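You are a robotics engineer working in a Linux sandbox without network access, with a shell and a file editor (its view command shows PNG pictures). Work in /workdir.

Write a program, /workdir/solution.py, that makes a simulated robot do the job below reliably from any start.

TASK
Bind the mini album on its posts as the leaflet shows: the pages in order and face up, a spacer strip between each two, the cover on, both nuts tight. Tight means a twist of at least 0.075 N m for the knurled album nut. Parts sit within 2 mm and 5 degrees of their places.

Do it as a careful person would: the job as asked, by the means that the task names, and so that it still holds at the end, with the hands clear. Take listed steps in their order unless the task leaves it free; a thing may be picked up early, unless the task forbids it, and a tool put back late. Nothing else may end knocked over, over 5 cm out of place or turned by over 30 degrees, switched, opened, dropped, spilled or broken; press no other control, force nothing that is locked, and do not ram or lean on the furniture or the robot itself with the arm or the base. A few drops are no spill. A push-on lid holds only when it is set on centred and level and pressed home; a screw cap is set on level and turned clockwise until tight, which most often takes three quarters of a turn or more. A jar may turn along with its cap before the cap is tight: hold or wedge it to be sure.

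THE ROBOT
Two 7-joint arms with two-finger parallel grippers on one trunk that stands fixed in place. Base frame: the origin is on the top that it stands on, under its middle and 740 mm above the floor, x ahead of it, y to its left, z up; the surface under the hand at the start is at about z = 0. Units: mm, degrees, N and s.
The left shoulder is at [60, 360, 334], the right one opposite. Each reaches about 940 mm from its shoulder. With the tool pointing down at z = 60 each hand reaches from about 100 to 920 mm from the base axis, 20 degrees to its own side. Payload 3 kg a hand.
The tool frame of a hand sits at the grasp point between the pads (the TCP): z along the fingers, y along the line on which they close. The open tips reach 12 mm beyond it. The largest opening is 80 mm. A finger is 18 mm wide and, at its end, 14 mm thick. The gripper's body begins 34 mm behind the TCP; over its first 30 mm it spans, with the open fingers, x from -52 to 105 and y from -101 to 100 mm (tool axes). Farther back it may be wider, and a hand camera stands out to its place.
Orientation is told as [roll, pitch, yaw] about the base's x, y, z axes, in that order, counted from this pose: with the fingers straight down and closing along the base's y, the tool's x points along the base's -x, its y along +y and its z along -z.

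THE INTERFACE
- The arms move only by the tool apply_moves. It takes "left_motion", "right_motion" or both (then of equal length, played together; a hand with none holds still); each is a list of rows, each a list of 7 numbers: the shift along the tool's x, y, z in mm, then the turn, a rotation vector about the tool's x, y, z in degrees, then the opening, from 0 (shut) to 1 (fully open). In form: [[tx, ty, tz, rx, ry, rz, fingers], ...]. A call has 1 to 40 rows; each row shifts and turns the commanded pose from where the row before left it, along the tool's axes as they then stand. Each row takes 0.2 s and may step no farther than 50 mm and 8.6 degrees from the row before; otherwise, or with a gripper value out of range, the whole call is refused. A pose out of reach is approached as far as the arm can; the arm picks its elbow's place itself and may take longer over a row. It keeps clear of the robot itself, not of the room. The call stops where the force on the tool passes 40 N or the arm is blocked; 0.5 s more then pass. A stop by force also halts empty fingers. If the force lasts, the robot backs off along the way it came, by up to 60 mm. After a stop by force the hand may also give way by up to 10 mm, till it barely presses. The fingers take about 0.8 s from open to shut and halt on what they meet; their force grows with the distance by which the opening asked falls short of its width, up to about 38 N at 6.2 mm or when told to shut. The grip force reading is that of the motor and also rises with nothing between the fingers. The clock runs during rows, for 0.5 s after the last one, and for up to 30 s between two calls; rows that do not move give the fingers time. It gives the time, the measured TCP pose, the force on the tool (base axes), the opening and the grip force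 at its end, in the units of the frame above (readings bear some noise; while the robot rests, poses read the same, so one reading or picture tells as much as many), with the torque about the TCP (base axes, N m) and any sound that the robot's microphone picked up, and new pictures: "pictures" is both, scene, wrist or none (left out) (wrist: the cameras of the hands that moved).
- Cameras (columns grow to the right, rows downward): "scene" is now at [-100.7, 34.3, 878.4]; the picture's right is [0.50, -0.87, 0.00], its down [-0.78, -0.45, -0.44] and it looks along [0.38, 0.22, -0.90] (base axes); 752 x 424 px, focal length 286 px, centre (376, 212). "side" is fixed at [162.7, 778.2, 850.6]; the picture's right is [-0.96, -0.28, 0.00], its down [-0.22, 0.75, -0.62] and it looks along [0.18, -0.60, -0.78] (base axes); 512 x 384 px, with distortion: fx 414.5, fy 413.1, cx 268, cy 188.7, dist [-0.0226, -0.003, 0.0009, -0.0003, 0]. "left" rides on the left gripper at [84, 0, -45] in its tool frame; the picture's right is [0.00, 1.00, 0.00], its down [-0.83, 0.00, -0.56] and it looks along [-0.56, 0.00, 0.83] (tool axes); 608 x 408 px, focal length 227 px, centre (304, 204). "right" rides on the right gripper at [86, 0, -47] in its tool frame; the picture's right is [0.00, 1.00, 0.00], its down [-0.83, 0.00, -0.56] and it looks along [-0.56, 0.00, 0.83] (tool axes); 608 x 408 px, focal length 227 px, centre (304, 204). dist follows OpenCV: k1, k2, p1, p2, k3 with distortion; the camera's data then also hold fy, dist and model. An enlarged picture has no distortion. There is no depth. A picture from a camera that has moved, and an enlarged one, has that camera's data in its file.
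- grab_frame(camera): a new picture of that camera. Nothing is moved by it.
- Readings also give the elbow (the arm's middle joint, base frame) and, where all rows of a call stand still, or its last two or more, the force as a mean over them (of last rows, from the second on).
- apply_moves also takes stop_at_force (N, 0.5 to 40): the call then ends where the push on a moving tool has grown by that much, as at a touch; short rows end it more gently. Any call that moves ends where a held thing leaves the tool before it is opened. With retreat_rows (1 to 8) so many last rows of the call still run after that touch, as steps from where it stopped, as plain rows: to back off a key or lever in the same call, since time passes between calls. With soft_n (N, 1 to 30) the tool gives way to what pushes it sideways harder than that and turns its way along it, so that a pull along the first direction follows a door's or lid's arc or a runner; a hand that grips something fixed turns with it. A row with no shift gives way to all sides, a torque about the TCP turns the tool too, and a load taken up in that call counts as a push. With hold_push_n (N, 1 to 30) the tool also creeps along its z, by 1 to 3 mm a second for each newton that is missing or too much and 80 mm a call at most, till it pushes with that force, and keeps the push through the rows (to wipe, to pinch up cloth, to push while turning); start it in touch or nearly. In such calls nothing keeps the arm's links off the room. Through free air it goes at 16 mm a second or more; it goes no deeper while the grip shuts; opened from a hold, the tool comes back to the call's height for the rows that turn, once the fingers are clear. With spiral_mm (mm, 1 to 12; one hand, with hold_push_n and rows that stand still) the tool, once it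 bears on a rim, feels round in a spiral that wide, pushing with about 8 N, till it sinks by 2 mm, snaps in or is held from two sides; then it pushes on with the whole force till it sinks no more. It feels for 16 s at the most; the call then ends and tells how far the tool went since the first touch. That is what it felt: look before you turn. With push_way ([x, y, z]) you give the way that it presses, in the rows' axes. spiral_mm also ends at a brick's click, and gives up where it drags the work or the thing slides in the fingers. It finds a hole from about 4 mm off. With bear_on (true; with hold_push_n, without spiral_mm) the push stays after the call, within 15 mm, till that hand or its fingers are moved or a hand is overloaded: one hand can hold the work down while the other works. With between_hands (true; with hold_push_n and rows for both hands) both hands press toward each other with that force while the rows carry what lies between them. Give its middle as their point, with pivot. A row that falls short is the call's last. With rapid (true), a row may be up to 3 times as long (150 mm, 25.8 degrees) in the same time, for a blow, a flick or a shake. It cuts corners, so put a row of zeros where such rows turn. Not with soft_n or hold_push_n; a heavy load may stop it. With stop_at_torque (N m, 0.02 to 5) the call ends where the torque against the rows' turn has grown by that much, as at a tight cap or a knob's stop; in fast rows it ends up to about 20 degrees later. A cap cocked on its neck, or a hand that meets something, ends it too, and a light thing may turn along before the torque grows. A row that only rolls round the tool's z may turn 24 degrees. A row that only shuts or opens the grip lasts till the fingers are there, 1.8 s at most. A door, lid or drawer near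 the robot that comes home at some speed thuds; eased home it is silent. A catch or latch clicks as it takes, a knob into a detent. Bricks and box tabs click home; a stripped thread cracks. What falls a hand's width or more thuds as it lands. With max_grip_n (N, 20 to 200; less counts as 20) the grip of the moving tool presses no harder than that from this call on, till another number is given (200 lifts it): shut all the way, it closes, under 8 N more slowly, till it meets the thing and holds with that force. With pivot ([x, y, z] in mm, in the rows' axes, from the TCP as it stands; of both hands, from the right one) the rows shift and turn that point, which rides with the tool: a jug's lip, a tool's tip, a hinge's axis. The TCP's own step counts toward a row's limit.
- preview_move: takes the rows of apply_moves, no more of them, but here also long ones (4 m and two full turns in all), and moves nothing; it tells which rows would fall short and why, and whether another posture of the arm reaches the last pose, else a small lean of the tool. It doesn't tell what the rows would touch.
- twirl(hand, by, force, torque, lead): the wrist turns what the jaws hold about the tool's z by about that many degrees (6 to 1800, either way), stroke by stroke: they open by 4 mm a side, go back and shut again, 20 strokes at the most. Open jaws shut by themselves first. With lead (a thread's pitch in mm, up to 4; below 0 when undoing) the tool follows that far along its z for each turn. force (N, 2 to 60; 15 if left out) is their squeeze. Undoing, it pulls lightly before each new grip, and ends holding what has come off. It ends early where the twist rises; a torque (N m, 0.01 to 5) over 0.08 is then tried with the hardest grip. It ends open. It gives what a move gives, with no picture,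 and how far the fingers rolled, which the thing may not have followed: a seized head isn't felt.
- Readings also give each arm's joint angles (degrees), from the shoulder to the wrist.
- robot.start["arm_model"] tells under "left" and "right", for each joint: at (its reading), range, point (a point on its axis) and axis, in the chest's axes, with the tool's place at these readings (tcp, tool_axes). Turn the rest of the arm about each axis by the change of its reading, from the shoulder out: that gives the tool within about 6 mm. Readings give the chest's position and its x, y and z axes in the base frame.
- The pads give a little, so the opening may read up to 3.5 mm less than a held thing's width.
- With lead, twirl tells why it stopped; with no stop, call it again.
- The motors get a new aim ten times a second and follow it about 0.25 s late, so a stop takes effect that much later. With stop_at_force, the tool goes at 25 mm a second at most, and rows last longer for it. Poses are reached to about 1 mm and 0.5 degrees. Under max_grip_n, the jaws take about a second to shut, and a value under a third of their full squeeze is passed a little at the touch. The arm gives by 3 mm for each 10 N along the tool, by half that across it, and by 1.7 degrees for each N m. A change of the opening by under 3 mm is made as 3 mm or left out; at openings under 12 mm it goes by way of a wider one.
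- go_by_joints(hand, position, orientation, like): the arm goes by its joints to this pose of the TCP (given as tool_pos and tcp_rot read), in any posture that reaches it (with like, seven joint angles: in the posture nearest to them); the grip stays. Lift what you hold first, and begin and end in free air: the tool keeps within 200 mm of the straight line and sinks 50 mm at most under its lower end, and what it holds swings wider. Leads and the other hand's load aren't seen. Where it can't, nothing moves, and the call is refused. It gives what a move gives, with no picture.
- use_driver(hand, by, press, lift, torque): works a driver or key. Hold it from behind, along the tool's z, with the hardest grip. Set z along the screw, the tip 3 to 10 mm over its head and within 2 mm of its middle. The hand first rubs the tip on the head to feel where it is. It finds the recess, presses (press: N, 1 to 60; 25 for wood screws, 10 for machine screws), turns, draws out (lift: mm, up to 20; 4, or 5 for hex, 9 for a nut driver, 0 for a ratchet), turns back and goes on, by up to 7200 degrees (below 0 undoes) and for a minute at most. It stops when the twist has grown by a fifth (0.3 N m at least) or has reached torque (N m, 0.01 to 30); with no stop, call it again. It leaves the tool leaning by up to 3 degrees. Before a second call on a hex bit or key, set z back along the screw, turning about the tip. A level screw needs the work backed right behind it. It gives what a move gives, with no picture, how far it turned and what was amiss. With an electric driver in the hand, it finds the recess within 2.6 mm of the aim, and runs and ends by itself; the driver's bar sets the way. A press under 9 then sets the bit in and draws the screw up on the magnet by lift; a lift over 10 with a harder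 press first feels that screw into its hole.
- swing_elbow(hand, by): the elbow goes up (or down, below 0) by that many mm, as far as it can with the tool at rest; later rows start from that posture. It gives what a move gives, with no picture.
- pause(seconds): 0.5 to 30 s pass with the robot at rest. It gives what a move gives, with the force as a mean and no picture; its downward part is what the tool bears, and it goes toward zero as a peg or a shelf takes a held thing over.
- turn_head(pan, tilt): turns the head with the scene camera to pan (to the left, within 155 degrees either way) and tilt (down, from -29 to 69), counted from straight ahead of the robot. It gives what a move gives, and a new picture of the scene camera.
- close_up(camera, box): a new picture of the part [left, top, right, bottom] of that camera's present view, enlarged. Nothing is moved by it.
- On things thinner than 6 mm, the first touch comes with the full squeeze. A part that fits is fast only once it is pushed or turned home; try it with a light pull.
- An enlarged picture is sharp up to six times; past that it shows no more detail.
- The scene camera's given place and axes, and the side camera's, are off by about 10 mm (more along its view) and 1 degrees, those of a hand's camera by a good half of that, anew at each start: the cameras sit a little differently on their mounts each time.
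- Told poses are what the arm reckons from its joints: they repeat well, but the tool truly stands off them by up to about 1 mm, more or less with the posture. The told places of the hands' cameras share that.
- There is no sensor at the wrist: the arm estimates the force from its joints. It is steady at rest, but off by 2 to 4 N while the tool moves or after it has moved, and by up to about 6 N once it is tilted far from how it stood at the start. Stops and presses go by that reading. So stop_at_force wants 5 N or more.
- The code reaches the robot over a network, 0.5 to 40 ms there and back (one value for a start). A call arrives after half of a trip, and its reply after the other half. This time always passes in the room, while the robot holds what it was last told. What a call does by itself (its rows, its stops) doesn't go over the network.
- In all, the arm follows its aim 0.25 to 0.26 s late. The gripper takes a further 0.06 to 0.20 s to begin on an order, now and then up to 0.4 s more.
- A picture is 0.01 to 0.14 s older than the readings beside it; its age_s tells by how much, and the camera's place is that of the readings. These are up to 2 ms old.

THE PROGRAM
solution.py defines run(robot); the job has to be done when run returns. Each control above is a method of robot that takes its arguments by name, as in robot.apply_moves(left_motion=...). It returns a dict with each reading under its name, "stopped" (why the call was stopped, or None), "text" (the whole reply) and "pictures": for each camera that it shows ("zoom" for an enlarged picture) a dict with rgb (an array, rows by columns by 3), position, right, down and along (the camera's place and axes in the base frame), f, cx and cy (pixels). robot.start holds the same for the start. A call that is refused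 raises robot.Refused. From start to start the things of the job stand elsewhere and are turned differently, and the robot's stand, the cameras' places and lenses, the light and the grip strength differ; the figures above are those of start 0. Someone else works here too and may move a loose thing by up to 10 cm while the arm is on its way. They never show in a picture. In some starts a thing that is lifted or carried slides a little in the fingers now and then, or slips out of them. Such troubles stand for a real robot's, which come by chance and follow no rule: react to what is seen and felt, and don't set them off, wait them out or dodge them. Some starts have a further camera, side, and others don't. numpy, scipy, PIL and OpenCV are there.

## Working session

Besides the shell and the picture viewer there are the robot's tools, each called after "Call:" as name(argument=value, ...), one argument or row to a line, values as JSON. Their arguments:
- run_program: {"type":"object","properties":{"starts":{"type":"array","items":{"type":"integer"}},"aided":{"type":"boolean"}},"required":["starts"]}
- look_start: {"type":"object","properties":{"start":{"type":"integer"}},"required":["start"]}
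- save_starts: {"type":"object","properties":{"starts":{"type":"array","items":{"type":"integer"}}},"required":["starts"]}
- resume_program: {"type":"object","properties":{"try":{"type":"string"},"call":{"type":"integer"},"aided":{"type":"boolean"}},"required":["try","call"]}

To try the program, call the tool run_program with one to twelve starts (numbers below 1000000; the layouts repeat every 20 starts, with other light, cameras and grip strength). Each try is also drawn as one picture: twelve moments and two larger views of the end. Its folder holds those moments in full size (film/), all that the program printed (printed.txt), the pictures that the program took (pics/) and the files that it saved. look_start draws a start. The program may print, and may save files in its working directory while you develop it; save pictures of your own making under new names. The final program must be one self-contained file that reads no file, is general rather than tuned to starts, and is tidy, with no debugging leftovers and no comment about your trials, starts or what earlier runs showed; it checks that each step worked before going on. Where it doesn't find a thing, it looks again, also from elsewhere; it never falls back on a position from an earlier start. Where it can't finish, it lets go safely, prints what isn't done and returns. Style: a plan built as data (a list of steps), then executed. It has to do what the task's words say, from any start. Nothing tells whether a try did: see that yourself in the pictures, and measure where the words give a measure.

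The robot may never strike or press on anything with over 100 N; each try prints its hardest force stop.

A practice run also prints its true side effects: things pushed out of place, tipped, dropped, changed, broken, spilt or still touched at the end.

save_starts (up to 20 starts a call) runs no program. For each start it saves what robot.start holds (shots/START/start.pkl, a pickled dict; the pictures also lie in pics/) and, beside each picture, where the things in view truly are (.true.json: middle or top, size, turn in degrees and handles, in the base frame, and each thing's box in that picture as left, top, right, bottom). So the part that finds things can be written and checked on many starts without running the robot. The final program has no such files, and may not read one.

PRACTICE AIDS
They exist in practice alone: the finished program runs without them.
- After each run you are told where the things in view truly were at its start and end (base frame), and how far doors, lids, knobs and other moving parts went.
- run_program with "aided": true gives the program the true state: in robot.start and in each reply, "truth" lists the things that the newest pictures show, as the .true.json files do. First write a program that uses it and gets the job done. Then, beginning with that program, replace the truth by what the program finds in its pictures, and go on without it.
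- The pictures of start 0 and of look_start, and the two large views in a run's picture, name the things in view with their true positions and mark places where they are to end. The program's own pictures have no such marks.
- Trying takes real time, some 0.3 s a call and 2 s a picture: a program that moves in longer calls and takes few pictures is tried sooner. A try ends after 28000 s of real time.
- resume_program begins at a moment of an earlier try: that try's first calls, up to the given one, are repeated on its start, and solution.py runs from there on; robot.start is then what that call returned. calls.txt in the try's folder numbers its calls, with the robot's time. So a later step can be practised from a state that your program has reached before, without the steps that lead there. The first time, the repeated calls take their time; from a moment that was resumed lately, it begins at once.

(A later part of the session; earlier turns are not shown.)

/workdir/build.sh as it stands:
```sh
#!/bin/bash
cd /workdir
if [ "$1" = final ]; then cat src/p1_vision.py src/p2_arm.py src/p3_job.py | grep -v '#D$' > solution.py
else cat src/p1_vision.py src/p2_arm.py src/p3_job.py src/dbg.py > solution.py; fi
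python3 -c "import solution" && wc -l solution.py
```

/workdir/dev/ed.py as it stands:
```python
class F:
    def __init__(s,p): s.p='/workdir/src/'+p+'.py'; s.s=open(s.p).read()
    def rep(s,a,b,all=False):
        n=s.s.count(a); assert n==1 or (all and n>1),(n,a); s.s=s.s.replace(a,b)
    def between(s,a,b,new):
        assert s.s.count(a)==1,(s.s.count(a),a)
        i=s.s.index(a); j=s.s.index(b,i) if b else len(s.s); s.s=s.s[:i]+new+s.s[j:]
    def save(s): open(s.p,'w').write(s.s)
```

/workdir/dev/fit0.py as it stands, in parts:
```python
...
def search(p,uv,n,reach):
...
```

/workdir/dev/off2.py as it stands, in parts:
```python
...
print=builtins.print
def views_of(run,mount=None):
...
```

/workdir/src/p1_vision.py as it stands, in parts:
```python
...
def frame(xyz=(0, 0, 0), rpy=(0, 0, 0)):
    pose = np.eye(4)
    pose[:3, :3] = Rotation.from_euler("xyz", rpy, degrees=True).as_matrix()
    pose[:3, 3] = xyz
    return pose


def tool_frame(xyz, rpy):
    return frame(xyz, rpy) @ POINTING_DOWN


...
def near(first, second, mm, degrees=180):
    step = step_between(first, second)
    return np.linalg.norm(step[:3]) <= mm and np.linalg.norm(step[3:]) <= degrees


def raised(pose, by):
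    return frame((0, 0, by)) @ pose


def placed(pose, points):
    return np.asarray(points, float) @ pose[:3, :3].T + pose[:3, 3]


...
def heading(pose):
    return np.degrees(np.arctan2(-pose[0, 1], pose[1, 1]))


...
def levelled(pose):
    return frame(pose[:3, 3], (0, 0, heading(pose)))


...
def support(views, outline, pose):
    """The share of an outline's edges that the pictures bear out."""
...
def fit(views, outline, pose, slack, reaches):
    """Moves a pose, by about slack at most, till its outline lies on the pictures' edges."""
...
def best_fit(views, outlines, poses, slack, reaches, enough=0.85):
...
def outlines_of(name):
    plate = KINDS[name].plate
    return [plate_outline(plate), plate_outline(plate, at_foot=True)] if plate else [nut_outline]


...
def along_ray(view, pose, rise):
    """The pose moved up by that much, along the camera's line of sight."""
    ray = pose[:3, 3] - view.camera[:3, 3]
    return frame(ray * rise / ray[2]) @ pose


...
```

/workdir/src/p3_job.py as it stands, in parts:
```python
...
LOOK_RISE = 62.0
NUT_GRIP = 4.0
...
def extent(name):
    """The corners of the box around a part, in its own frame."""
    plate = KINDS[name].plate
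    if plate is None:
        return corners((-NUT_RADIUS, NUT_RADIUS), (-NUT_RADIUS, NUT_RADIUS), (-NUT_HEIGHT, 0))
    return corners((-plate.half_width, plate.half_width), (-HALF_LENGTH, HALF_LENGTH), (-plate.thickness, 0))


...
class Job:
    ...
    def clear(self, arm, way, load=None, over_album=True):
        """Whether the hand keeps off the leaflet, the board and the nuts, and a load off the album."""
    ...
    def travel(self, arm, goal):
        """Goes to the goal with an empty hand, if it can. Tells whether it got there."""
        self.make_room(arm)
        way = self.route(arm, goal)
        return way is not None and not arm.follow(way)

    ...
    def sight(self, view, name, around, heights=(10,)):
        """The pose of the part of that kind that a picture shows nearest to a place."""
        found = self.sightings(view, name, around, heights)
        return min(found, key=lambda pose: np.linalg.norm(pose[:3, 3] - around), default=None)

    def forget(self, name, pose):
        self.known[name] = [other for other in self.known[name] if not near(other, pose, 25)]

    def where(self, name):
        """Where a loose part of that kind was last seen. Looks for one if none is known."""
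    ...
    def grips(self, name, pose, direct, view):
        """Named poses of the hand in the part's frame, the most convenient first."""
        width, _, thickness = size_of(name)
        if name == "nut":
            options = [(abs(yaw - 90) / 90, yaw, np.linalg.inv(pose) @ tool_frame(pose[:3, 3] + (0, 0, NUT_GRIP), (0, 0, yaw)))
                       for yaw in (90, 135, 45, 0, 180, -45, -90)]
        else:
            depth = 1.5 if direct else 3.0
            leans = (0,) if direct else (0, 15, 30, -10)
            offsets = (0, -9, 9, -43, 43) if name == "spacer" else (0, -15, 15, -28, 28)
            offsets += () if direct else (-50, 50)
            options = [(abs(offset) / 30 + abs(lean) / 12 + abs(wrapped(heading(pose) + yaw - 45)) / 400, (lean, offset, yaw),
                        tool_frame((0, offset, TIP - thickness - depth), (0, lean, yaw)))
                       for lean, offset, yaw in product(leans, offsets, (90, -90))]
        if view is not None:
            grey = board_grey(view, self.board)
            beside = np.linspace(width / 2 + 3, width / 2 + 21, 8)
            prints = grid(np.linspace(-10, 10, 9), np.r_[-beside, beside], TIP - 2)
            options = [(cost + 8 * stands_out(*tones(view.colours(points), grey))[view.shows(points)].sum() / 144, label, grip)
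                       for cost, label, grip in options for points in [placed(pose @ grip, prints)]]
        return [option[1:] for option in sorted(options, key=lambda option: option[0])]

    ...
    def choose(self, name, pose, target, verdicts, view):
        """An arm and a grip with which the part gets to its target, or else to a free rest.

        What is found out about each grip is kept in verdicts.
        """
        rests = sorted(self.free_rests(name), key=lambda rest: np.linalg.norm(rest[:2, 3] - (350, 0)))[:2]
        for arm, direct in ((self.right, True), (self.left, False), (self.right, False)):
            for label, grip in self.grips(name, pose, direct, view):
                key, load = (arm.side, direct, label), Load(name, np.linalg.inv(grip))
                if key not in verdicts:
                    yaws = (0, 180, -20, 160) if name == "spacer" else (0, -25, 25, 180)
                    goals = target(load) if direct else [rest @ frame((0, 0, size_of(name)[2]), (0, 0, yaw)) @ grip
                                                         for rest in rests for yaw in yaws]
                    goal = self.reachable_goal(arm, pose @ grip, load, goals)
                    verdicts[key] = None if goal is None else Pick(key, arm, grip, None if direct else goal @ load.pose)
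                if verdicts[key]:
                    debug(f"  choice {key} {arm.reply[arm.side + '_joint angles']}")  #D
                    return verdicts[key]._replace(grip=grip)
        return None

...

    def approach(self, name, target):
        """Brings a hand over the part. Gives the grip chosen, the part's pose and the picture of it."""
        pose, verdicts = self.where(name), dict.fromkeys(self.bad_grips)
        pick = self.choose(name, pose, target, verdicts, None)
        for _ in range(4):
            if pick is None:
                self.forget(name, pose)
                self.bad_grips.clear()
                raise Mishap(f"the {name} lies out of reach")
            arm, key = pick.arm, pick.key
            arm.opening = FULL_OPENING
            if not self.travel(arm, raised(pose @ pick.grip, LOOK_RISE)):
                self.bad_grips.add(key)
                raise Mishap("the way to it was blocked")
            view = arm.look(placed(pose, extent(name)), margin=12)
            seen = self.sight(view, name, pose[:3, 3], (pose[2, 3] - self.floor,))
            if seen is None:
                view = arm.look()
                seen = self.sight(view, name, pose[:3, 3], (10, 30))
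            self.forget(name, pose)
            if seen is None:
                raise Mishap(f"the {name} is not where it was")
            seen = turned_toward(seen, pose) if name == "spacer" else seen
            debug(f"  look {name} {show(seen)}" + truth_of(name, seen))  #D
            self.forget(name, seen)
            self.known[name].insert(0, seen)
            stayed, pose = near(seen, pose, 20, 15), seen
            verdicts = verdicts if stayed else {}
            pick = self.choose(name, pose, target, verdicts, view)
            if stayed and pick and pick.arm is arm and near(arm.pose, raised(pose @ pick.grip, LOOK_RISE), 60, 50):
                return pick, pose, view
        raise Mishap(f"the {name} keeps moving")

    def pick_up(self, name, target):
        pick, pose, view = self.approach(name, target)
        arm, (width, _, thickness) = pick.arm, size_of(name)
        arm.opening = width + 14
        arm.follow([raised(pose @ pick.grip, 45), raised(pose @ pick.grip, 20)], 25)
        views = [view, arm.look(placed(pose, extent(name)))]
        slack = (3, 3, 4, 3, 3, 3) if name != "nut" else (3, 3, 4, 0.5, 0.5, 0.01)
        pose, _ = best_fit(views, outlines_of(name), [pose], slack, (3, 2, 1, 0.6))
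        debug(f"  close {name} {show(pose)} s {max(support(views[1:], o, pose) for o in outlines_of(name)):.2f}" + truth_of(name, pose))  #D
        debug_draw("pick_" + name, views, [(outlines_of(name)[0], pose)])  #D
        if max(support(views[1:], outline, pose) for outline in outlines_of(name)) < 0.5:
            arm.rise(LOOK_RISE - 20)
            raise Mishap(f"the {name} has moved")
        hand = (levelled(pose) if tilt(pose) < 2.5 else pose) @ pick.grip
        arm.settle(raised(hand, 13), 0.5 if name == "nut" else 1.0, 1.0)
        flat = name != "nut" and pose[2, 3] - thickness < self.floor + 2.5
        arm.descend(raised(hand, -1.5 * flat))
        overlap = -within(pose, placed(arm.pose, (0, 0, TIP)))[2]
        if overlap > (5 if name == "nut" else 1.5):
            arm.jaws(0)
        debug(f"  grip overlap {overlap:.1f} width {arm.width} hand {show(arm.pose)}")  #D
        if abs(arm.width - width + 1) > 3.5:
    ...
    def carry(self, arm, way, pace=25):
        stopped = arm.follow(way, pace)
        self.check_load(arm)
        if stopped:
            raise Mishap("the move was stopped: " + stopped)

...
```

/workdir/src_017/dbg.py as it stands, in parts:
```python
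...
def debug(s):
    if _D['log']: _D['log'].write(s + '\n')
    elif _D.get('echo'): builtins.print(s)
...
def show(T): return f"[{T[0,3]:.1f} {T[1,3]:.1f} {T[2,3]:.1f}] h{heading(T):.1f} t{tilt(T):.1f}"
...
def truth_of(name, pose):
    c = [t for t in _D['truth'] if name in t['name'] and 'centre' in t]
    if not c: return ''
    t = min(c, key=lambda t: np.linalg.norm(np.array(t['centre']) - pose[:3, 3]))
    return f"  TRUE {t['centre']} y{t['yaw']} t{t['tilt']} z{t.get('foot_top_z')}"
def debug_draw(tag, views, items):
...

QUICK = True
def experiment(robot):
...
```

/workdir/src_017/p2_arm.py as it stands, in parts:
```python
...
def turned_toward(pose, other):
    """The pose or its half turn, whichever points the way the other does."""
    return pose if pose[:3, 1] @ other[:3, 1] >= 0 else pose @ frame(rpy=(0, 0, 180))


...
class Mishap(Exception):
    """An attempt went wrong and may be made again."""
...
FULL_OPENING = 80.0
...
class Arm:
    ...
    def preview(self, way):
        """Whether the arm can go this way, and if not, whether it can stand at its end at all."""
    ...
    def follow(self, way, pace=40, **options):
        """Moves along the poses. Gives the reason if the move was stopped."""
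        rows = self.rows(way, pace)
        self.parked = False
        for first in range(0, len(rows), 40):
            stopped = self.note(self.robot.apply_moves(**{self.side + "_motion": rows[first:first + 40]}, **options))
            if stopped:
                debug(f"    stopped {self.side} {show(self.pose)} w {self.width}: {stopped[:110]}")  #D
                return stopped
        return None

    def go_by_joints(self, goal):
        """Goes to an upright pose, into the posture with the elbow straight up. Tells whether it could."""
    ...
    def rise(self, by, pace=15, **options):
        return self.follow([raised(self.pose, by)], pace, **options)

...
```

```bash
cd /workdir; python3 - <<'E'
exec(open('/workdir/dev/ed.py').read())
f=F('p2_arm')
f.rep('''                return stopped
        return None
''','''                return stopped
        if not near(self.pose, way[-1], 8, 8) and "hold_push_n" not in options: debug(f"    short {self.side} {show(self.pose)} of {show(way[-1])} {self.reply['text'].split('head pan')[-1]!r}")  #D
        return None if near(self.pose, way[-1], 8, 8) else "the arm fell short"
''')
f.rep('Gives the reason if the move was stopped.','Gives the reason if it did not get to the last.')
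f.save()
f=F('p3_job')
f.rep('''            options = [(abs(yaw - 90) / 90, yaw, np.linalg.inv(pose) @ tool_frame(pose[:3, 3] + (0, 0, NUT_GRIP), (0, 0, yaw)))
''','''            options = [(abs(yaw - 90) / 90, yaw, tool_frame((0, 0, NUT_GRIP), (0, 0, yaw - heading(pose))))
''')
f.rep('(0, 15, 30, -10)','(0, 15, 30, -10, 42)')
f.rep('return verdicts[key]._replace(grip=grip)','return verdicts[key]')
f.between('''    def approach(self''','''    def pick_up(self''','''    def approach(self, name, target):
        """Brings a hand over the part. Gives the grip chosen, the part's pose and the picture of it."""
        pose, verdicts = self.where(name), dict.fromkeys(self.bad_grips)
        pick = self.choose(name, pose, target, verdicts, None)
        for number in range(6):
            if pick is None:
                self.forget(name, pose)
                self.bad_grips.clear()
                raise Mishap(f"the {name} lies out of reach")
            arm, before, hand = pick.arm, pick, pose @ pick.grip
            arm.opening = FULL_OPENING
            if not self.travel(arm, raised(hand, LOOK_RISE)):
                self.bad_grips.add(pick.key)
                raise Mishap("the way to it was blocked")
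            seen, view = self.look_at(arm, name, pose)
            stayed, pose = near(seen, pose, 20, 15), seen
            if not stayed:
                verdicts = {}
            elif not arm.preview([raised(pose @ pick.grip, rise) for rise in (45, 20, 0)])[0]:
                debug(f"  no way down {arm.reply[arm.side + '_joint angles']}")  #D
                verdicts[pick.key] = None
            elif number:
                return pick, pose, view
            pick = self.choose(name, pose, target, verdicts, view)
            if pick is before and near(arm.pose, raised(hand, LOOK_RISE), 10):
                return pick, pose, view
        raise Mishap(f"no hand got over the {name}")

    def look_at(self, arm, name, pose):
        """Finds the part again from close by. Gives its pose and the picture."""
        view = arm.look(placed(pose, extent(name)), margin=12)
        seen = self.sight(view, name, pose[:3, 3], (pose[2, 3] - self.floor,))
        if seen is None:
            view = arm.look()
            seen = self.sight(view, name, pose[:3, 3], (10, 30))
        self.forget(name, pose)
        if seen is None:
            raise Mishap(f"the {name} is not where it was")
        seen = turned_toward(seen, pose) if name == "spacer" else seen
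        debug(f"  look {name} {show(seen)}" + truth_of(name, seen))  #D
        self.forget(name, seen)
        self.known[name].insert(0, seen)
        return seen, view

''')
f.rep('''raise Mishap("the move was stopped: " + stopped)''','''raise Mishap("the move ended early: " + stopped)''')
f.save()
E
./build.sh; cat dev/off2.py; cat > dev/t8.py <<'E'
exec(open('/workdir/dev/off2.py').read())
import re,glob
rows=[]
for d in sorted(glob.glob('/workdir/runs/01[37]_start*')):
    L=open(d+'/log.txt').read().split('\n'); V=None
    for i,l in enumerate(L):
        if not l.startswith('  close nut'): continue
        held=next((x for x in L[i:i+14] if x.startswith('  held nut')),None); grip=next(x for x in L[i:] if 'grip overlap' in x)
        if not held: continue
        V=V or views_of(d.split('/')[-1])
        ids=[int(x.split()[1]) for x in L[:i] if x.startswith('    view')][-2:]
        vs=[V[k] for k in ids]
        num=lambda s:[float(v) for v in re.search(r'\[([^\]]*)\]',s)[1].split()]
        look=frame(num(next(x for x in L[i::-1] if x.startswith('  look nut')))); close=np.array(num(l)); ch=num(held)
        floor=num([x for x in L if x.startswith('  back')][-1])[2]-5
        ax=-vs[1].tool[:3,0]
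        ref=close+np.array(ch[:3])
        hh=float(re.search(r'h(\S+) t',held)[1])
        res=[(close-ref)@ax]
        for views,sz,prior in ((vs,0.4,1),(vs[1:],0.4,1),(vs[1:],3,1),(vs,3,1)):
            st=[along_ray(vs[0],look,floor+12-look[2,3])]
            p,s=best_fit(views,[nut_outline],st,(3,3,sz,0.5,0.5,0.01),(2,1,0.6,0.4))
            res.append((p[:3,3]-ref)@ax)
        rows.append(res)
        builtins.print(d[-11:],np.round(res,2),'floor',round(floor,1),'z',close[2],round(ref[2],1))
rows=np.array(rows); builtins.print(rows.mean(0),rows.std(0))
E
python3 dev/t8.py
```

```text
1654 solution.py
import sys,types
src=''.join(open(f'/workdir/src/{n}.py').read() for n in ('p1_vision','p2_arm','p3_job','dbg'))
exec(src)
_D['echo']=True
print=builtins.print
def views_of(run,mount=None):
    out=[]
    with open(f'/workdir/runs/{run}/views.pkl','rb') as f:
        while True:
            try: p=pickle.load(f)
            except EOFError: break
            out.append(p)
    class L:
        def __len__(s): return len(out)
        def __getitem__(s,i):
            p=dict(out[i]); p['rgb']=cv2.imdecode(p['rgb'],1)
            m=p['mount'] if mount is None or p['side']!='right' else mount
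            v=View(p,types.SimpleNamespace(pose=p['pose'],width=p['width'],mount=m)); v.truth=p['truth']; v.side=p['side']; return v
    return L()
def draw(view,items,size=(608,408),tag=''):
    im=np.clip(view.rgb,0,255).astype(np.uint8)[...,::-1].copy()
    for outline,pose in items:
        l = np.vstack(visible_edges(view, outline, pose))[:, :3]
        for u in view.project(l): cv2.circle(im,tuple(np.round(u*16).astype(int)),10,(0,255,0),-1,cv2.LINE_AA,4)
    im=cv2.resize(im[::-1,::-1].copy(),size); cv2.putText(im,str(tag),(5,size[1]-8),0,.6,(0,255,255),1); return im
def sheet(ims,cols,fn='/workdir/dev/a.png'):
    ims=list(ims)
    while len(ims)%cols: ims.append(ims[0]*0)
    cv2.imwrite(fn,np.vstack([np.hstack(ims[i:i+cols]) for i in range(0,len(ims),cols)]))
/013_start0 [ 1.21 -0.39 -0.59 -0.22  1.52] floor 7.0 z 16.7 17.8
/013_start0 [-0.14 -0.2  -0.44  0.09 -0.1 ] floor 7.0 z 18.0 17.8
/013_start0 [-0.39 -0.42 -0.05  0.13 -0.3 ] floor 7.0 z 18.5 18.2
013_start10 [-0.35 -0.34 -0.37 -0.4  -0.35] floor 6.3 z 18.4 18.2
013_start10 [-0.56 -0.58 -0.21 -0.26 -0.6 ] floor 6.3 z 18.7 19.6
013_start11 [0.64 0.74 0.24 0.21 0.78] floor 6.3 z 18.1 18.0
013_start11 [1.14 1.18 0.37 0.35 1.34] floor 6.3 z 17.7 18.3
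013_start12 [-0.21 -0.18  0.73  0.64 -0.21] floor 6.4 z 19.6 18.7
013_start12 [ 0.04 -0.21 -0.17  0.03  0.1 ] floor 6.4 z 17.8 18.8
013_start18 [0.36 0.45 0.13 0.12 0.51] floor 6.0 z 17.8 18.0
013_start18 [ 0.78  0.76 -0.08 -0.05  1.06] floor 6.0 z 17.2 18.1
013_start18 [-0.3  -0.18 -0.02 -0.07 -0.24] floor 6.0 z 18.4 17.8
/013_start4 [0.59 0.63 0.67 0.63 0.63] floor 6.2 z 18.3 18.1
/013_start4 [0.31 0.34 0.07 0.07 0.44] floor 6.2 z 18.0 18.0
/013_start6 [-0.06  0.01 -0.13 -0.17  0.01] floor 6.2 z 18.2 18.5
/013_start6 [0.13 0.21 0.72 0.61 0.12] floor 6.2 z 19.1 18.5
/013_start6 [0.08 0.12 0.45 0.41 0.08] floor 6.2 z 18.7 18.5
/013_start7 [-0.15 -0.17 -0.01 -0.26 -0.18] floor 5.4 z 18.2 17.9
/013_start7 [0.43 0.51 0.45 0.34 0.46] floor 5.4 z 18.0 18.0
/013_start9 [-0.33 -0.24  0.18  0.13 -0.28] floor 6.2 z 18.8 16.2
/013_start9 [ 0.26  0.29 -0.34 -0.37  0.36] floor 6.2 z 17.8 18.5
017_start17 [ 0.06  0.11 -0.14 -0.17  0.13] floor 6.5 z 18.4 18.5
017_start17 [1.23 1.3  0.25 0.24 1.43] floor 6.5 z 17.8 18.5
017_start19 [0.52 0.59 0.62 0.45 0.58] floor 6.8 z 19.1 19.1
017_start19 [-0.08 -0.02  0.25  0.21 -0.05] floor 6.8 z 19.1 18.9
017_start26 [0.8  0.82 0.4  0.48 0.88] floor 6.6 z 18.0 18.4
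017_start26 [ 1.9   0.44 -0.09  0.16  2.05] floor 6.6 z 16.5 18.5
017_start26 [ 0.29  0.19 -0.2  -0.    0.27] floor 6.6 z 17.9 18.2
017_start26 [-0.07 -0.03 -0.71 -0.57  0.09] floor 6.6 z 17.7 18.7
017_start28 [-0.07 -0.03  0.14  0.15 -0.05] floor 6.1 z 18.3 18.4
017_start28 [-0.31 -0.29 -0.04 -0.02 -0.3 ] floor 6.1 z 18.3 18.0
017_start37 [0.27 0.24 0.04 0.07 0.26] floor 6.0 z 17.7 17.8
017_start37 [ 0.19  0.21 -0.1   0.04  0.25] floor 6.0 z 17.5 18.0
017_start39 [0.03 0.05 0.01 0.1  0.12] floor 6.5 z 18.1 18.2
017_start39 [0.38 0.44 0.28 0.39 0.47] floor 6.5 z 18.0 18.0
/017_start6 [-0.21 -0.15  0.35  0.36 -0.24] floor 7.0 z 19.5 19.0
/017_start6 [0.62 0.75 0.35 0.35 0.79] floor 7.0 z 18.7 19.4
/017_start8 [ 0.08  0.06 -0.27 -0.25  0.25] floor 6.3 z 18.0 17.9
/017_start8 [ 0.15  0.16 -0.13 -0.1   0.2 ] floor 6.3 z 17.9 18.0
[0.24 0.18 0.07 0.1  0.31] [0.51 0.43 0.34 0.29 0.57]
```

```bash
cd /workdir; python3 - <<'E'
exec(open('/workdir/dev/ed.py').read())
f=F('p3_job')
f.between('''        views = [view, arm.look(placed(pose, extent(name)))]''','''        hand = (levelled(pose)''','''        close = arm.look(placed(pose, extent(name)))
        if name == "nut":
            above_board = pose[2, 3] - thickness - self.floor
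            start = along_ray(view, pose, -above_board) if abs(above_board) < 4 else pose
            pose, share = fit([close], nut_outline, start, (3, 3, 3, 0.5, 0.5, 0.01), (2, 1, 0.6, 0.4))
        else:
            pose, _ = best_fit([view, close], outlines_of(name), [pose], (3, 3, 4, 3, 3, 3), (3, 2, 1, 0.6))
            share = max(support([close], outline, pose) for outline in outlines_of(name))
        debug(f"  close {name} {show(pose)} s {share:.2f}" + truth_of(name, pose))  #D
        debug_draw("pick_" + name, [view, close], [(outlines_of(name)[0], pose)])  #D
        if share < 0.5:
            arm.rise(LOOK_RISE - 20)
            raise Mishap(f"the {name} has moved")
''')
f.save()
f=F('dbg'); f.rep('QUICK = True','QUICK = False'); f.save()
E
./build.sh
```

```text
1659 solution.py
```

Call:
run_program(
  starts=[59,79,57,38,22,23,25,33,34,35],
  aided=true,
)

```text
start 59: the program ran to its end; ended at 1016 s after 751 calls; force stops 0; side effects: none; picture: runs/018_start59/film.png
truly, at the start (base frame, mm): blue album page middle [290.0, -120.0, 18.0], turned -90.0 degrees; spacer strip middle [285.0, 365.0, 16.0], turned 0.0 degrees; pink album page middle [205.0, 260.0, 18.0], turned -90.0 degrees; spacer strip middle [285.0, -225.0, 16.0], turned 0.0 degrees; green album page middle [375.0, 260.0, 18.0], turned -90.0 degrees; spacer strip middle [285.0, 415.0, 16.0], turned 0.0 degrees; yellow album page middle [205.0, -120.0, 18.0], turned -90.0 degrees; spacer strip middle [285.0, -275.0, 16.0], turned 0.0 degrees; purple album page middle [290.0, 260.0, 16.0], turned -90.0 degrees; rose-print album cover middle [375.0, -120.0, 16.0], turned -90.0 degrees; knurled album nut middle [330.0, 110.0, 12.0], turned -90.0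 degrees; knurled album nut middle [330.0, 30.0, 12.0], turned -90.0 degrees; mini album leaflet middle [563.0, 53.0, 133.0], turned -90.0 degrees; keepsake box middle [295.0, -550.0, 24.0], turned -90.0 degrees; keepsake lid middle [540.0, -550.0, 19.0], turned -90.0 degrees; grey craft board middle [300.0, 70.0, 7.0], turned -90.0 degrees
truly, at the end (base frame, mm): blue album page middle [230.0, 70.0, 15.0], turned -90.0 degrees; spacer strip middle [249.0, 71.0, 23.0], turned 90.0 degrees; pink album page middle [230.0, 70.0, 22.0], turned -90.0 degrees; spacer strip middle [249.0, 71.0, 37.0], turned 90.0 degrees; green album page middle [230.0, 71.0, 29.0], turned -90.0 degrees; spacer strip middle [249.0, 70.0, 30.0], turned 90.0 degrees; yellow album page middle [230.0, 71.0, 36.0], turned -90.0 degrees; spacer strip middle [249.0, 70.0, 16.0], turned 90.0 degrees; purple album page middle [231.0, 71.0, 41.0], turned -90.0 degrees; rose-print album cover middle [231.0, 70.0, 44.0], turned -90.0 degrees; knurled album nut middle [249.0, 30.0, 53.0], turned -90.0 degrees; knurled album nut middle [249.0, 110.0, 53.0], turned -135.0 degrees; keepsake box middle [295.0, -550.0, 24.0], turned -90.0 degrees; napkin middle [499.0, 685.0, 25.0], its own corners [[530.0, 777.0, 2.0], [477.0, 719.0, 10.0], [518.0, 568.0, 0.0], [569.0, 594.0, 48.0]], 18% lying open; keepsake lid middle [540.0, -550.0, 19.0], turned -90.0 degrees
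The leaflet's order: blue, pink, green, yellow, purple
The album is bound.

start 79: the program ran to its end; ended at 1016 s after 724 calls; force stops 0; side effects: none; picture: runs/018_start79/film.png
truly, at the start (base frame, mm): blue album page middle [290.0, -120.0, 18.0], turned -90.0 degrees; spacer strip middle [285.0, 365.0, 16.0], turned 0.0 degrees; pink album page middle [205.0, 260.0, 18.0], turned -90.0 degrees; spacer strip middle [285.0, -225.0, 16.0], turned 0.0 degrees; green album page middle [375.0, 260.0, 18.0], turned -90.0 degrees; spacer strip middle [285.0, 415.0, 16.0], turned 0.0 degrees; yellow album page middle [205.0, -120.0, 18.0], turned -90.0 degrees; spacer strip middle [285.0, -275.0, 16.0], turned 0.0 degrees; purple album page middle [290.0, 260.0, 16.0], turned -90.0 degrees; rose-print album cover middle [375.0, -120.0, 16.0], turned -90.0 degrees; knurled album nut middle [330.0, 110.0, 12.0], turned -90.0 degrees; knurled album nut middle [330.0, 30.0, 12.0], turned -90.0 degrees; mini album leaflet middle [563.0, 53.0, 133.0], turned -90.0 degrees; grey craft board middle [300.0, 70.0, 7.0], turned -90.0 degrees; album back with posts middle [230.0, 70.0, 30.0], turned -90.0 degrees; keepsake box middle [295.0, -550.0, 24.0], turned -90.0 degrees
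truly, at the end (base frame, mm): blue album page middle [230.0, 70.0, 15.0], turned -90.0 degrees; spacer strip middle [249.0, 70.0, 30.0], turned 91.0 degrees; pink album page middle [230.0, 70.0, 22.0], turned -90.0 degrees; spacer strip middle [249.0, 70.0, 37.0], turned 91.0 degrees; green album page middle [230.0, 71.0, 29.0], turned -89.0 degrees; spacer strip middle [249.0, 70.0, 23.0], turned 91.0 degrees; yellow album page middle [230.0, 70.0, 36.0], turned -89.0 degrees; spacer strip middle [248.0, 70.0, 16.0], turned 90.0 degrees; purple album page middle [230.0, 70.0, 41.0], turned -89.0 degrees; rose-print album cover middle [230.0, 70.0, 44.0], turned -89.0 degrees; knurled album nut middle [249.0, 30.0, 53.0], turned -89.0 degrees; knurled album nut middle [248.0, 110.0, 53.0], turned -180.0 degrees; keepsake box middle [295.0, -550.0, 24.0], turned -90.0 degrees; napkin middle [499.0, 685.0, 25.0], its own corners [[529.0, 777.0, 2.0], [477.0, 719.0, 10.0], [518.0, 568.0, 0.0], [569.0, 594.0, 48.0]], 18% lying open; keepsake lid middle [540.0, -550.0, 19.0], turned -90.0 degrees
The leaflet's order: blue, pink, green, yellow, purple
The album is bound.

start 57: the program ran to its end; ended at 1093 s after 777 calls; force stops 0; side effects: none; picture: runs/018_start57/film.png
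truly, at the start (base frame, mm): blue album page middle [290.0, 30.0, 18.0], turned -90.0 degrees; spacer strip middle [285.0, 515.0, 16.0], turned 0.0 degrees; pink album page middle [205.0, 410.0, 18.0], turned -90.0 degrees; spacer strip middle [285.0, -75.0, 16.0], turned 0.0 degrees; green album page middle [375.0, 410.0, 18.0], turned -90.0 degrees; spacer strip middle [285.0, 565.0, 16.0], turned 0.0 degrees; yellow album page middle [205.0, 30.0, 18.0], turned -90.0 degrees; spacer strip middle [285.0, -125.0, 16.0], turned 0.0 degrees; purple album page middle [290.0, 410.0, 16.0], turned -90.0 degrees; rose-print album cover middle [375.0, 30.0, 16.0], turned -90.0 degrees; knurled album nut middle [330.0, 260.0, 12.0], turned -90.0 degrees; knurled album nut middle [312.0, 198.0, 12.0], turned -24.0 degrees; mini album leaflet middle [570.0, 230.0, 133.0], turned -89.0 degrees; keepsake lid middle [540.0, -400.0, 19.0], turned -90.0 degrees; grey craft board middle [300.0, 220.0, 7.0], turned -90.0 degrees
truly, at the end (base frame, mm): blue album page middle [230.0, 220.0, 15.0], turned -90.0 degrees; spacer strip middle [248.0, 220.0, 16.0], turned 90.0 degrees; pink album page middle [230.0, 221.0, 22.0], turned -90.0 degrees; spacer strip middle [248.0, 220.0, 30.0], turned 90.0 degrees; green album page middle [230.0, 220.0, 29.0], turned -90.0 degrees; spacer strip middle [248.0, 220.0, 37.0], turned 90.0 degrees; yellow album page middle [230.0, 220.0, 36.0], turned -90.0 degrees; spacer strip middle [248.0, 220.0, 23.0], turned 90.0 degrees; purple album page middle [230.0, 221.0, 41.0], turned -90.0 degrees; rose-print album cover middle [230.0, 220.0, 44.0], turned -90.0 degrees; knurled album nut middle [248.0, 180.0, 53.0], turned -90.0 degrees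; knurled album nut middle [248.0, 260.0, 53.0], turned -98.0 degrees; keepsake box middle [295.0, -400.0, 24.0], turned -90.0 degrees; napkin middle [499.0, 835.0, 25.0], its own corners [[530.0, 927.0, 2.0], [477.0, 869.0, 10.0], [518.0, 718.0, 0.0], [569.0, 744.0, 48.0]], 18% lying open; keepsake lid middle [540.0, -400.0, 19.0], turned -90.0 degrees
The leaflet's order: blue, pink, green, yellow, purple
The album is bound.

start 38: the program ran to its end; ended at 1068 s after 770 calls; force stops 0; side effects: none; picture: runs/018_start38/film.png
truly, at the start (base frame, mm): blue album page middle [290.0, 30.0, 18.0], turned -90.0 degrees; spacer strip middle [285.0, 515.0, 16.0], turned 0.0 degrees; pink album page middle [205.0, 410.0, 18.0], turned -90.0 degrees; spacer strip middle [285.0, -75.0, 16.0], turned 0.0 degrees; green album page middle [375.0, 410.0, 18.0], turned -90.0 degrees; spacer strip middle [285.0, 565.0, 16.0], turned 0.0 degrees; yellow album page middle [205.0, 30.0, 18.0], turned -90.0 degrees; spacer strip middle [285.0, -125.0, 16.0], turned 0.0 degrees; purple album page middle [290.0, 410.0, 16.0], turned -90.0 degrees; rose-print album cover middle [375.0, 30.0, 16.0], turned -90.0 degrees; knurled album nut middle [330.0, 260.0, 12.0], turned -90.0 degrees; knurled album nut middle [330.0, 180.0, 12.0], turned -90.0 degrees; mini album leaflet middle [570.0, 223.0, 133.0], turned -89.0 degrees; grey craft board middle [300.0, 220.0, 7.0], turned -90.0 degrees; album back with posts middle [230.0, 220.0, 30.0], turned -90.0 degrees; keepsake lid middle [540.0, -400.0, 19.0], turned -90.0 degrees
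truly, at the end (base frame, mm): blue album page middle [230.0, 221.0, 15.0], turned -90.0 degrees; spacer strip middle [249.0, 221.0, 16.0], turned 90.0 degrees; pink album page middle [230.0, 220.0, 22.0], turned -90.0 degrees; spacer strip middle [249.0, 221.0, 23.0], turned 90.0 degrees; green album page middle [230.0, 221.0, 29.0], turned -90.0 degrees; spacer strip middle [249.0, 221.0, 37.0], turned 90.0 degrees; yellow album page middle [230.0, 221.0, 36.0], turned -90.0 degrees; spacer strip middle [249.0, 221.0, 30.0], turned 90.0 degrees; purple album page middle [230.0, 221.0, 41.0], turned -89.0 degrees; rose-print album cover middle [230.0, 221.0, 44.0], turned -90.0 degrees; knurled album nut middle [248.0, 260.0, 53.0], turned -89.0 degrees; knurled album nut middle [249.0, 180.0, 53.0], turned -90.0 degrees; keepsake box middle [295.0, -400.0, 24.0], turned -90.0 degrees; napkin middle [499.0, 835.0, 25.0], its own corners [[530.0, 927.0, 2.0], [477.0, 869.0, 10.0], [518.0, 718.0, 0.0], [569.0, 744.0, 48.0]], 18% lying open; keepsake lid middle [540.0, -400.0, 19.0], turned -90.0 degrees
The leaflet's order: blue, pink, green, yellow, purple
The album is bound.

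start 22: the program ran to its end; ended at 1034 s after 679 calls; force stops 0; side effects: none; picture: runs/018_start22/film.png
truly, at the start (base frame, mm): blue album page middle [340.0, -20.0, 18.0], turned -90.0 degrees; spacer strip middle [335.0, 465.0, 16.0], turned 0.0 degrees; pink album page middle [255.0, 360.0, 18.0], turned -90.0 degrees; spacer strip middle [335.0, -125.0, 16.0], turned 0.0 degrees; green album page middle [425.0, 360.0, 18.0], turned -90.0 degrees; spacer strip middle [335.0, 515.0, 16.0], turned 0.0 degrees; yellow album page middle [255.0, -20.0, 18.0], turned -90.0 degrees; spacer strip middle [335.0, -175.0, 16.0], turned 0.0 degrees; purple album page middle [340.0, 360.0, 16.0], turned -90.0 degrees; rose-print album cover middle [425.0, -20.0, 16.0], turned -90.0 degrees; knurled album nut middle [396.0, 220.0, 12.0], turned 76.0 degrees; knurled album nut middle [380.0, 130.0, 12.0], turned -90.0 degrees; mini album leaflet middle [619.0, 200.0, 133.0], turned -91.0 degrees; keepsake lid middle [590.0, -450.0, 19.0], turned -90.0 degrees; grey craft board middle [350.0, 170.0, 7.0], turned -90.0 degrees; keepsake box middle [345.0, -450.0, 24.0], turned -90.0 degrees
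truly, at the end (base frame, mm): blue album page middle [280.0, 170.0, 15.0], turned -90.0 degrees; spacer strip middle [298.0, 170.0, 30.0], turned 90.0 degrees; pink album page middle [280.0, 171.0, 22.0], turned -90.0 degrees; spacer strip middle [298.0, 171.0, 37.0], turned 90.0 degrees; green album page middle [280.0, 171.0, 29.0], turned -90.0 degrees; spacer strip middle [298.0, 170.0, 23.0], turned 90.0 degrees; yellow album page middle [280.0, 171.0, 36.0], turned -90.0 degrees; spacer strip middle [298.0, 170.0, 16.0], turned 90.0 degrees; purple album page middle [280.0, 171.0, 41.0], turned -90.0 degrees; rose-print album cover middle [280.0, 171.0, 44.0], turned -90.0 degrees; knurled album nut middle [299.0, 210.0, 53.0], turned 35.0 degrees; knurled album nut middle [298.0, 130.0, 53.0], turned -84.0 degrees; keepsake box middle [345.0, -450.0, 24.0], turned -90.0 degrees; napkin middle [549.0, 785.0, 25.0], its own corners [[580.0, 877.0, 2.0], [527.0, 819.0, 10.0], [568.0, 668.0, 0.0], [619.0, 694.0, 48.0]], 18% lying open; keepsake lid middle [590.0, -450.0, 19.0], turned -90.0 degrees
The leaflet's order: blue, pink, green, yellow, purple
The album is bound.

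start 23: the program ran to its end; ended at 1084 s after 744 calls; force stops 0; side effects: none; picture: runs/018_start23/film.png
truly, at the start (base frame, mm): blue album page middle [340.0, -20.0, 18.0], turned -90.0 degrees; spacer strip middle [335.0, 465.0, 16.0], turned 0.0 degrees; pink album page middle [255.0, 360.0, 18.0], turned -90.0 degrees; spacer strip middle [335.0, -125.0, 16.0], turned 0.0 degrees; green album page middle [425.0, 360.0, 18.0], turned -90.0 degrees; spacer strip middle [335.0, 515.0, 16.0], turned 0.0 degrees; yellow album page middle [255.0, -20.0, 18.0], turned -90.0 degrees; spacer strip middle [335.0, -175.0, 16.0], turned 0.0 degrees; purple album page middle [340.0, 360.0, 16.0], turned -90.0 degrees; rose-print album cover middle [425.0, -20.0, 16.0], turned -90.0 degrees; knurled album nut middle [369.0, 220.0, 12.0], turned -79.0 degrees; knurled album nut middle [380.0, 130.0, 12.0], turned -90.0 degrees; mini album leaflet middle [609.0, 228.0, 133.0], turned -90.0 degrees; grey craft board middle [350.0, 170.0, 7.0], turned -90.0 degrees; album back with posts middle [280.0, 170.0, 30.0], turned -90.0 degrees; keepsake box middle [345.0, -450.0, 24.0], turned -90.0 degrees
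truly, at the end (base frame, mm): blue album page middle [280.0, 170.0, 15.0], turned -90.0 degrees; spacer strip middle [299.0, 171.0, 16.0], turned 90.0 degrees; pink album page middle [280.0, 171.0, 22.0], turned -90.0 degrees; spacer strip middle [299.0, 171.0, 30.0], turned 90.0 degrees; green album page middle [280.0, 171.0, 29.0], turned -90.0 degrees; spacer strip middle [299.0, 171.0, 23.0], turned 90.0 degrees; yellow album page middle [281.0, 170.0, 36.0], turned -90.0 degrees; spacer strip middle [299.0, 171.0, 37.0], turned 90.0 degrees; purple album page middle [281.0, 170.0, 41.0], turned -90.0 degrees; rose-print album cover middle [281.0, 170.0, 44.0], turned -90.0 degrees; knurled album nut middle [299.0, 210.0, 53.0], turned -78.0 degrees; knurled album nut middle [299.0, 130.0, 53.0], turned -90.0 degrees; keepsake box middle [345.0, -450.0, 24.0], turned -90.0 degrees; napkin middle [549.0, 785.0, 25.0], its own corners [[580.0, 877.0, 2.0], [527.0, 819.0, 10.0], [568.0, 668.0, 0.0], [619.0, 694.0, 48.0]], 18% lying open; keepsake lid middle [590.0, -450.0, 19.0], turned -90.0 degrees
The leaflet's order: blue, pink, green, yellow, purple
The album is bound.

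start 25: the program ran to its end; ended at 1029 s after 697 calls; force stops 0; side effects: none; picture: runs/018_start25/film.png
truly, at the start (base frame, mm): blue album page middle [340.0, -20.0, 18.0], turned -90.0 degrees; spacer strip middle [335.0, 465.0, 16.0], turned 0.0 degrees; pink album page middle [255.0, 360.0, 18.0], turned -90.0 degrees; spacer strip middle [335.0, -125.0, 16.0], turned 0.0 degrees; green album page middle [425.0, 360.0, 18.0], turned -90.0 degrees; spacer strip middle [335.0, 515.0, 16.0], turned 0.0 degrees; yellow album page middle [255.0, -20.0, 18.0], turned -90.0 degrees; spacer strip middle [335.0, -175.0, 16.0], turned 0.0 degrees; purple album page middle [340.0, 360.0, 16.0], turned -90.0 degrees; rose-print album cover middle [425.0, -20.0, 16.0], turned -90.0 degrees; knurled album nut middle [380.0, 210.0, 12.0], turned -90.0 degrees; knurled album nut middle [377.0, 111.0, 12.0], turned 14.0 degrees; mini album leaflet middle [618.0, 133.0, 133.0], turned -91.0 degrees; keepsake lid middle [590.0, -450.0, 19.0], turned -90.0 degrees; keepsake box middle [345.0, -450.0, 24.0], turned -90.0 degrees; grey craft board middle [350.0, 170.0, 7.0], turned -90.0 degrees
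truly, at the end (base frame, mm): blue album page middle [280.0, 170.0, 15.0], turned -90.0 degrees; spacer strip middle [298.0, 170.0, 30.0], turned 90.0 degrees; pink album page middle [280.0, 171.0, 22.0], turned -90.0 degrees; spacer strip middle [298.0, 171.0, 16.0], turned 90.0 degrees; green album page middle [280.0, 171.0, 29.0], turned -90.0 degrees; spacer strip middle [298.0, 171.0, 37.0], turned 90.0 degrees; yellow album page middle [280.0, 171.0, 36.0], turned -90.0 degrees; spacer strip middle [298.0, 171.0, 23.0], turned 90.0 degrees; purple album page middle [280.0, 171.0, 41.0], turned -89.0 degrees; rose-print album cover middle [280.0, 171.0, 44.0], turned -89.0 degrees; knurled album nut middle [298.0, 211.0, 53.0], turned -97.0 degrees; knurled album nut middle [298.0, 131.0, 53.0], turned 14.0 degrees; keepsake box middle [345.0, -450.0, 24.0], turned -90.0 degrees; napkin middle [549.0, 785.0, 25.0], its own corners [[580.0, 877.0, 2.0], [527.0, 819.0, 10.0], [568.0, 668.0, 0.0], [619.0, 694.0, 48.0]], 18% lying open; keepsake lid middle [590.0, -450.0, 19.0], turned -90.0 degrees
The leaflet's order: blue, pink, green, yellow, purple
The album is bound.

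start 33: the program ran to its end; ended at 1048 s after 748 calls; force stops 0; side effects: none; picture: runs/018_start33/film.png
truly, at the start (base frame, mm): blue album page middle [340.0, -20.0, 18.0], turned -90.0 degrees; spacer strip middle [335.0, 465.0, 16.0], turned 0.0 degrees; pink album page middle [255.0, 360.0, 18.0], turned -90.0 degrees; spacer strip middle [335.0, -125.0, 16.0], turned 0.0 degrees; green album page middle [425.0, 360.0, 18.0], turned -90.0 degrees; spacer strip middle [335.0, 515.0, 16.0], turned 0.0 degrees; yellow album page middle [255.0, -20.0, 18.0], turned -90.0 degrees; spacer strip middle [335.0, -175.0, 16.0], turned 0.0 degrees; purple album page middle [340.0, 360.0, 16.0], turned -90.0 degrees; rose-print album cover middle [425.0, -20.0, 16.0], turned -90.0 degrees; knurled album nut middle [380.0, 210.0, 12.0], turned -90.0 degrees; knurled album nut middle [377.0, 147.0, 12.0], turned -170.0 degrees; mini album leaflet middle [612.0, 166.0, 133.0], turned -90.0 degrees; grey craft board middle [350.0, 170.0, 7.0], turned -90.0 degrees; keepsake lid middle [590.0, -450.0, 19.0], turned -90.0 degrees; album back with posts middle [280.0, 170.0, 30.0], turned -90.0 degrees
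truly, at the end (base frame, mm): blue album page middle [279.0, 170.0, 15.0], turned -90.0 degrees; spacer strip middle [298.0, 170.0, 23.0], turned 90.0 degrees; pink album page middle [279.0, 170.0, 22.0], turned -90.0 degrees; spacer strip middle [298.0, 170.0, 30.0], turned 91.0 degrees; green album page middle [280.0, 170.0, 29.0], turned -89.0 degrees; spacer strip middle [298.0, 170.0, 16.0], turned 90.0 degrees; yellow album page middle [280.0, 170.0, 36.0], turned -89.0 degrees; spacer strip middle [298.0, 170.0, 37.0], turned 91.0 degrees; purple album page middle [280.0, 170.0, 41.0], turned -90.0 degrees; rose-print album cover middle [280.0, 170.0, 44.0], turned -90.0 degrees; knurled album nut middle [298.0, 210.0, 53.0], turned -135.0 degrees; knurled album nut middle [299.0, 130.0, 53.0], turned -168.0 degrees; keepsake box middle [345.0, -450.0, 24.0], turned -90.0 degrees; napkin middle [549.0, 785.0, 25.0], its own corners [[580.0, 877.0, 2.0], [527.0, 819.0, 10.0], [568.0, 668.0, 0.0], [619.0, 694.0, 48.0]], 18% lying open; keepsake lid middle [590.0, -450.0, 19.0], turned -90.0 degrees
The leaflet's order: blue, pink, green, yellow, purple
  Trying again: the spacer has moved
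  Trying again: the yellow has moved
The album is bound.

start 34: the program ran to its end; ended at 1029 s after 693 calls; force stops 0; side effects: none; picture: runs/018_start34/film.png
truly, at the start (base frame, mm): blue album page middle [340.0, -20.0, 18.0], turned -90.0 degrees; spacer strip middle [335.0, 465.0, 16.0], turned 0.0 degrees; pink album page middle [255.0, 360.0, 18.0], turned -90.0 degrees; spacer strip middle [335.0, -125.0, 16.0], turned 0.0 degrees; green album page middle [425.0, 360.0, 18.0], turned -90.0 degrees; spacer strip middle [335.0, 515.0, 16.0], turned 0.0 degrees; yellow album page middle [255.0, -20.0, 18.0], turned -90.0 degrees; spacer strip middle [335.0, -175.0, 16.0], turned 0.0 degrees; purple album page middle [340.0, 360.0, 16.0], turned -90.0 degrees; rose-print album cover middle [425.0, -20.0, 16.0], turned -90.0 degrees; knurled album nut middle [380.0, 210.0, 12.0], turned -90.0 degrees; knurled album nut middle [394.0, 129.0, 12.0], turned 46.0 degrees; mini album leaflet middle [614.0, 174.0, 133.0], turned -92.0 degrees; grey craft board middle [350.0, 170.0, 7.0], turned -90.0 degrees; keepsake lid middle [590.0, -450.0, 19.0], turned -90.0 degrees; album back with posts middle [280.0, 170.0, 30.0], turned -90.0 degrees
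truly, at the end (base frame, mm): blue album page middle [280.0, 170.0, 15.0], turned -90.0 degrees; spacer strip middle [298.0, 171.0, 23.0], turned 90.0 degrees; pink album page middle [280.0, 170.0, 22.0], turned -90.0 degrees; spacer strip middle [298.0, 170.0, 16.0], turned 90.0 degrees; green album page middle [280.0, 170.0, 29.0], turned -90.0 degrees; spacer strip middle [298.0, 170.0, 30.0], turned 90.0 degrees; yellow album page middle [280.0, 170.0, 36.0], turned -90.0 degrees; spacer strip middle [298.0, 170.0, 37.0], turned 90.0 degrees; purple album page middle [280.0, 170.0, 41.0], turned -89.0 degrees; rose-print album cover middle [280.0, 170.0, 44.0], turned -89.0 degrees; knurled album nut middle [298.0, 210.0, 53.0], turned -135.0 degrees; knurled album nut middle [299.0, 130.0, 53.0], turned 47.0 degrees; keepsake box middle [345.0, -450.0, 24.0], turned -90.0 degrees; napkin middle [549.0, 785.0, 25.0], its own corners [[579.0, 877.0, 2.0], [527.0, 819.0, 10.0], [568.0, 668.0, 0.0], [619.0, 694.0, 48.0]], 18% lying open; keepsake lid middle [590.0, -450.0, 19.0], turned -90.0 degrees
The leaflet's order: blue, pink, green, yellow, purple
The album is bound.

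start 35: the program ran to its end; ended at 1011 s after 689 calls; force stops 0; side effects: none; picture: runs/018_start35/film.png
truly, at the start (base frame, mm): blue album page middle [340.0, -20.0, 18.0], turned -90.0 degrees; spacer strip middle [335.0, 465.0, 16.0], turned 0.0 degrees; pink album page middle [255.0, 360.0, 18.0], turned -90.0 degrees; spacer strip middle [335.0, -125.0, 16.0], turned 0.0 degrees; green album page middle [425.0, 360.0, 18.0], turned -90.0 degrees; spacer strip middle [335.0, 515.0, 16.0], turned 0.0 degrees; yellow album page middle [255.0, -20.0, 18.0], turned -90.0 degrees; spacer strip middle [335.0, -175.0, 16.0], turned 0.0 degrees; purple album page middle [340.0, 360.0, 16.0], turned -90.0 degrees; rose-print album cover middle [425.0, -20.0, 16.0], turned -90.0 degrees; knurled album nut middle [380.0, 210.0, 12.0], turned -90.0 degrees; knurled album nut middle [366.0, 124.0, 12.0], turned 178.0 degrees; mini album leaflet middle [614.0, 196.0, 133.0], turned -88.0 degrees; grey craft board middle [350.0, 170.0, 7.0], turned -90.0 degrees; album back with posts middle [280.0, 170.0, 30.0], turned -90.0 degrees; keepsake lid middle [590.0, -450.0, 19.0], turned -90.0 degrees
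truly, at the end (base frame, mm): blue album page middle [280.0, 170.0, 15.0], turned -90.0 degrees; spacer strip middle [299.0, 170.0, 30.0], turned 90.0 degrees; pink album page middle [280.0, 170.0, 22.0], turned -90.0 degrees; spacer strip middle [298.0, 170.0, 16.0], turned 90.0 degrees; green album page middle [280.0, 170.0, 29.0], turned -90.0 degrees; spacer strip middle [298.0, 170.0, 23.0], turned 90.0 degrees; yellow album page middle [280.0, 170.0, 36.0], turned -90.0 degrees; spacer strip middle [299.0, 170.0, 37.0], turned 90.0 degrees; purple album page middle [280.0, 170.0, 41.0], turned -89.0 degrees; rose-print album cover middle [280.0, 170.0, 44.0], turned -90.0 degrees; knurled album nut middle [298.0, 210.0, 53.0], turned -98.0 degrees; knurled album nut middle [299.0, 130.0, 53.0], turned 177.0 degrees; keepsake box middle [345.0, -450.0, 24.0], turned -90.0 degrees; napkin middle [549.0, 785.0, 25.0], its own corners [[580.0, 877.0, 2.0], [527.0, 819.0, 10.0], [568.0, 668.0, 0.0], [619.0, 694.0, 48.0]], 18% lying open; keepsake lid middle [590.0, -450.0, 19.0], turned -90.0 degrees
The leaflet's order: blue, pink, green, yellow, purple
The album is bound.
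```

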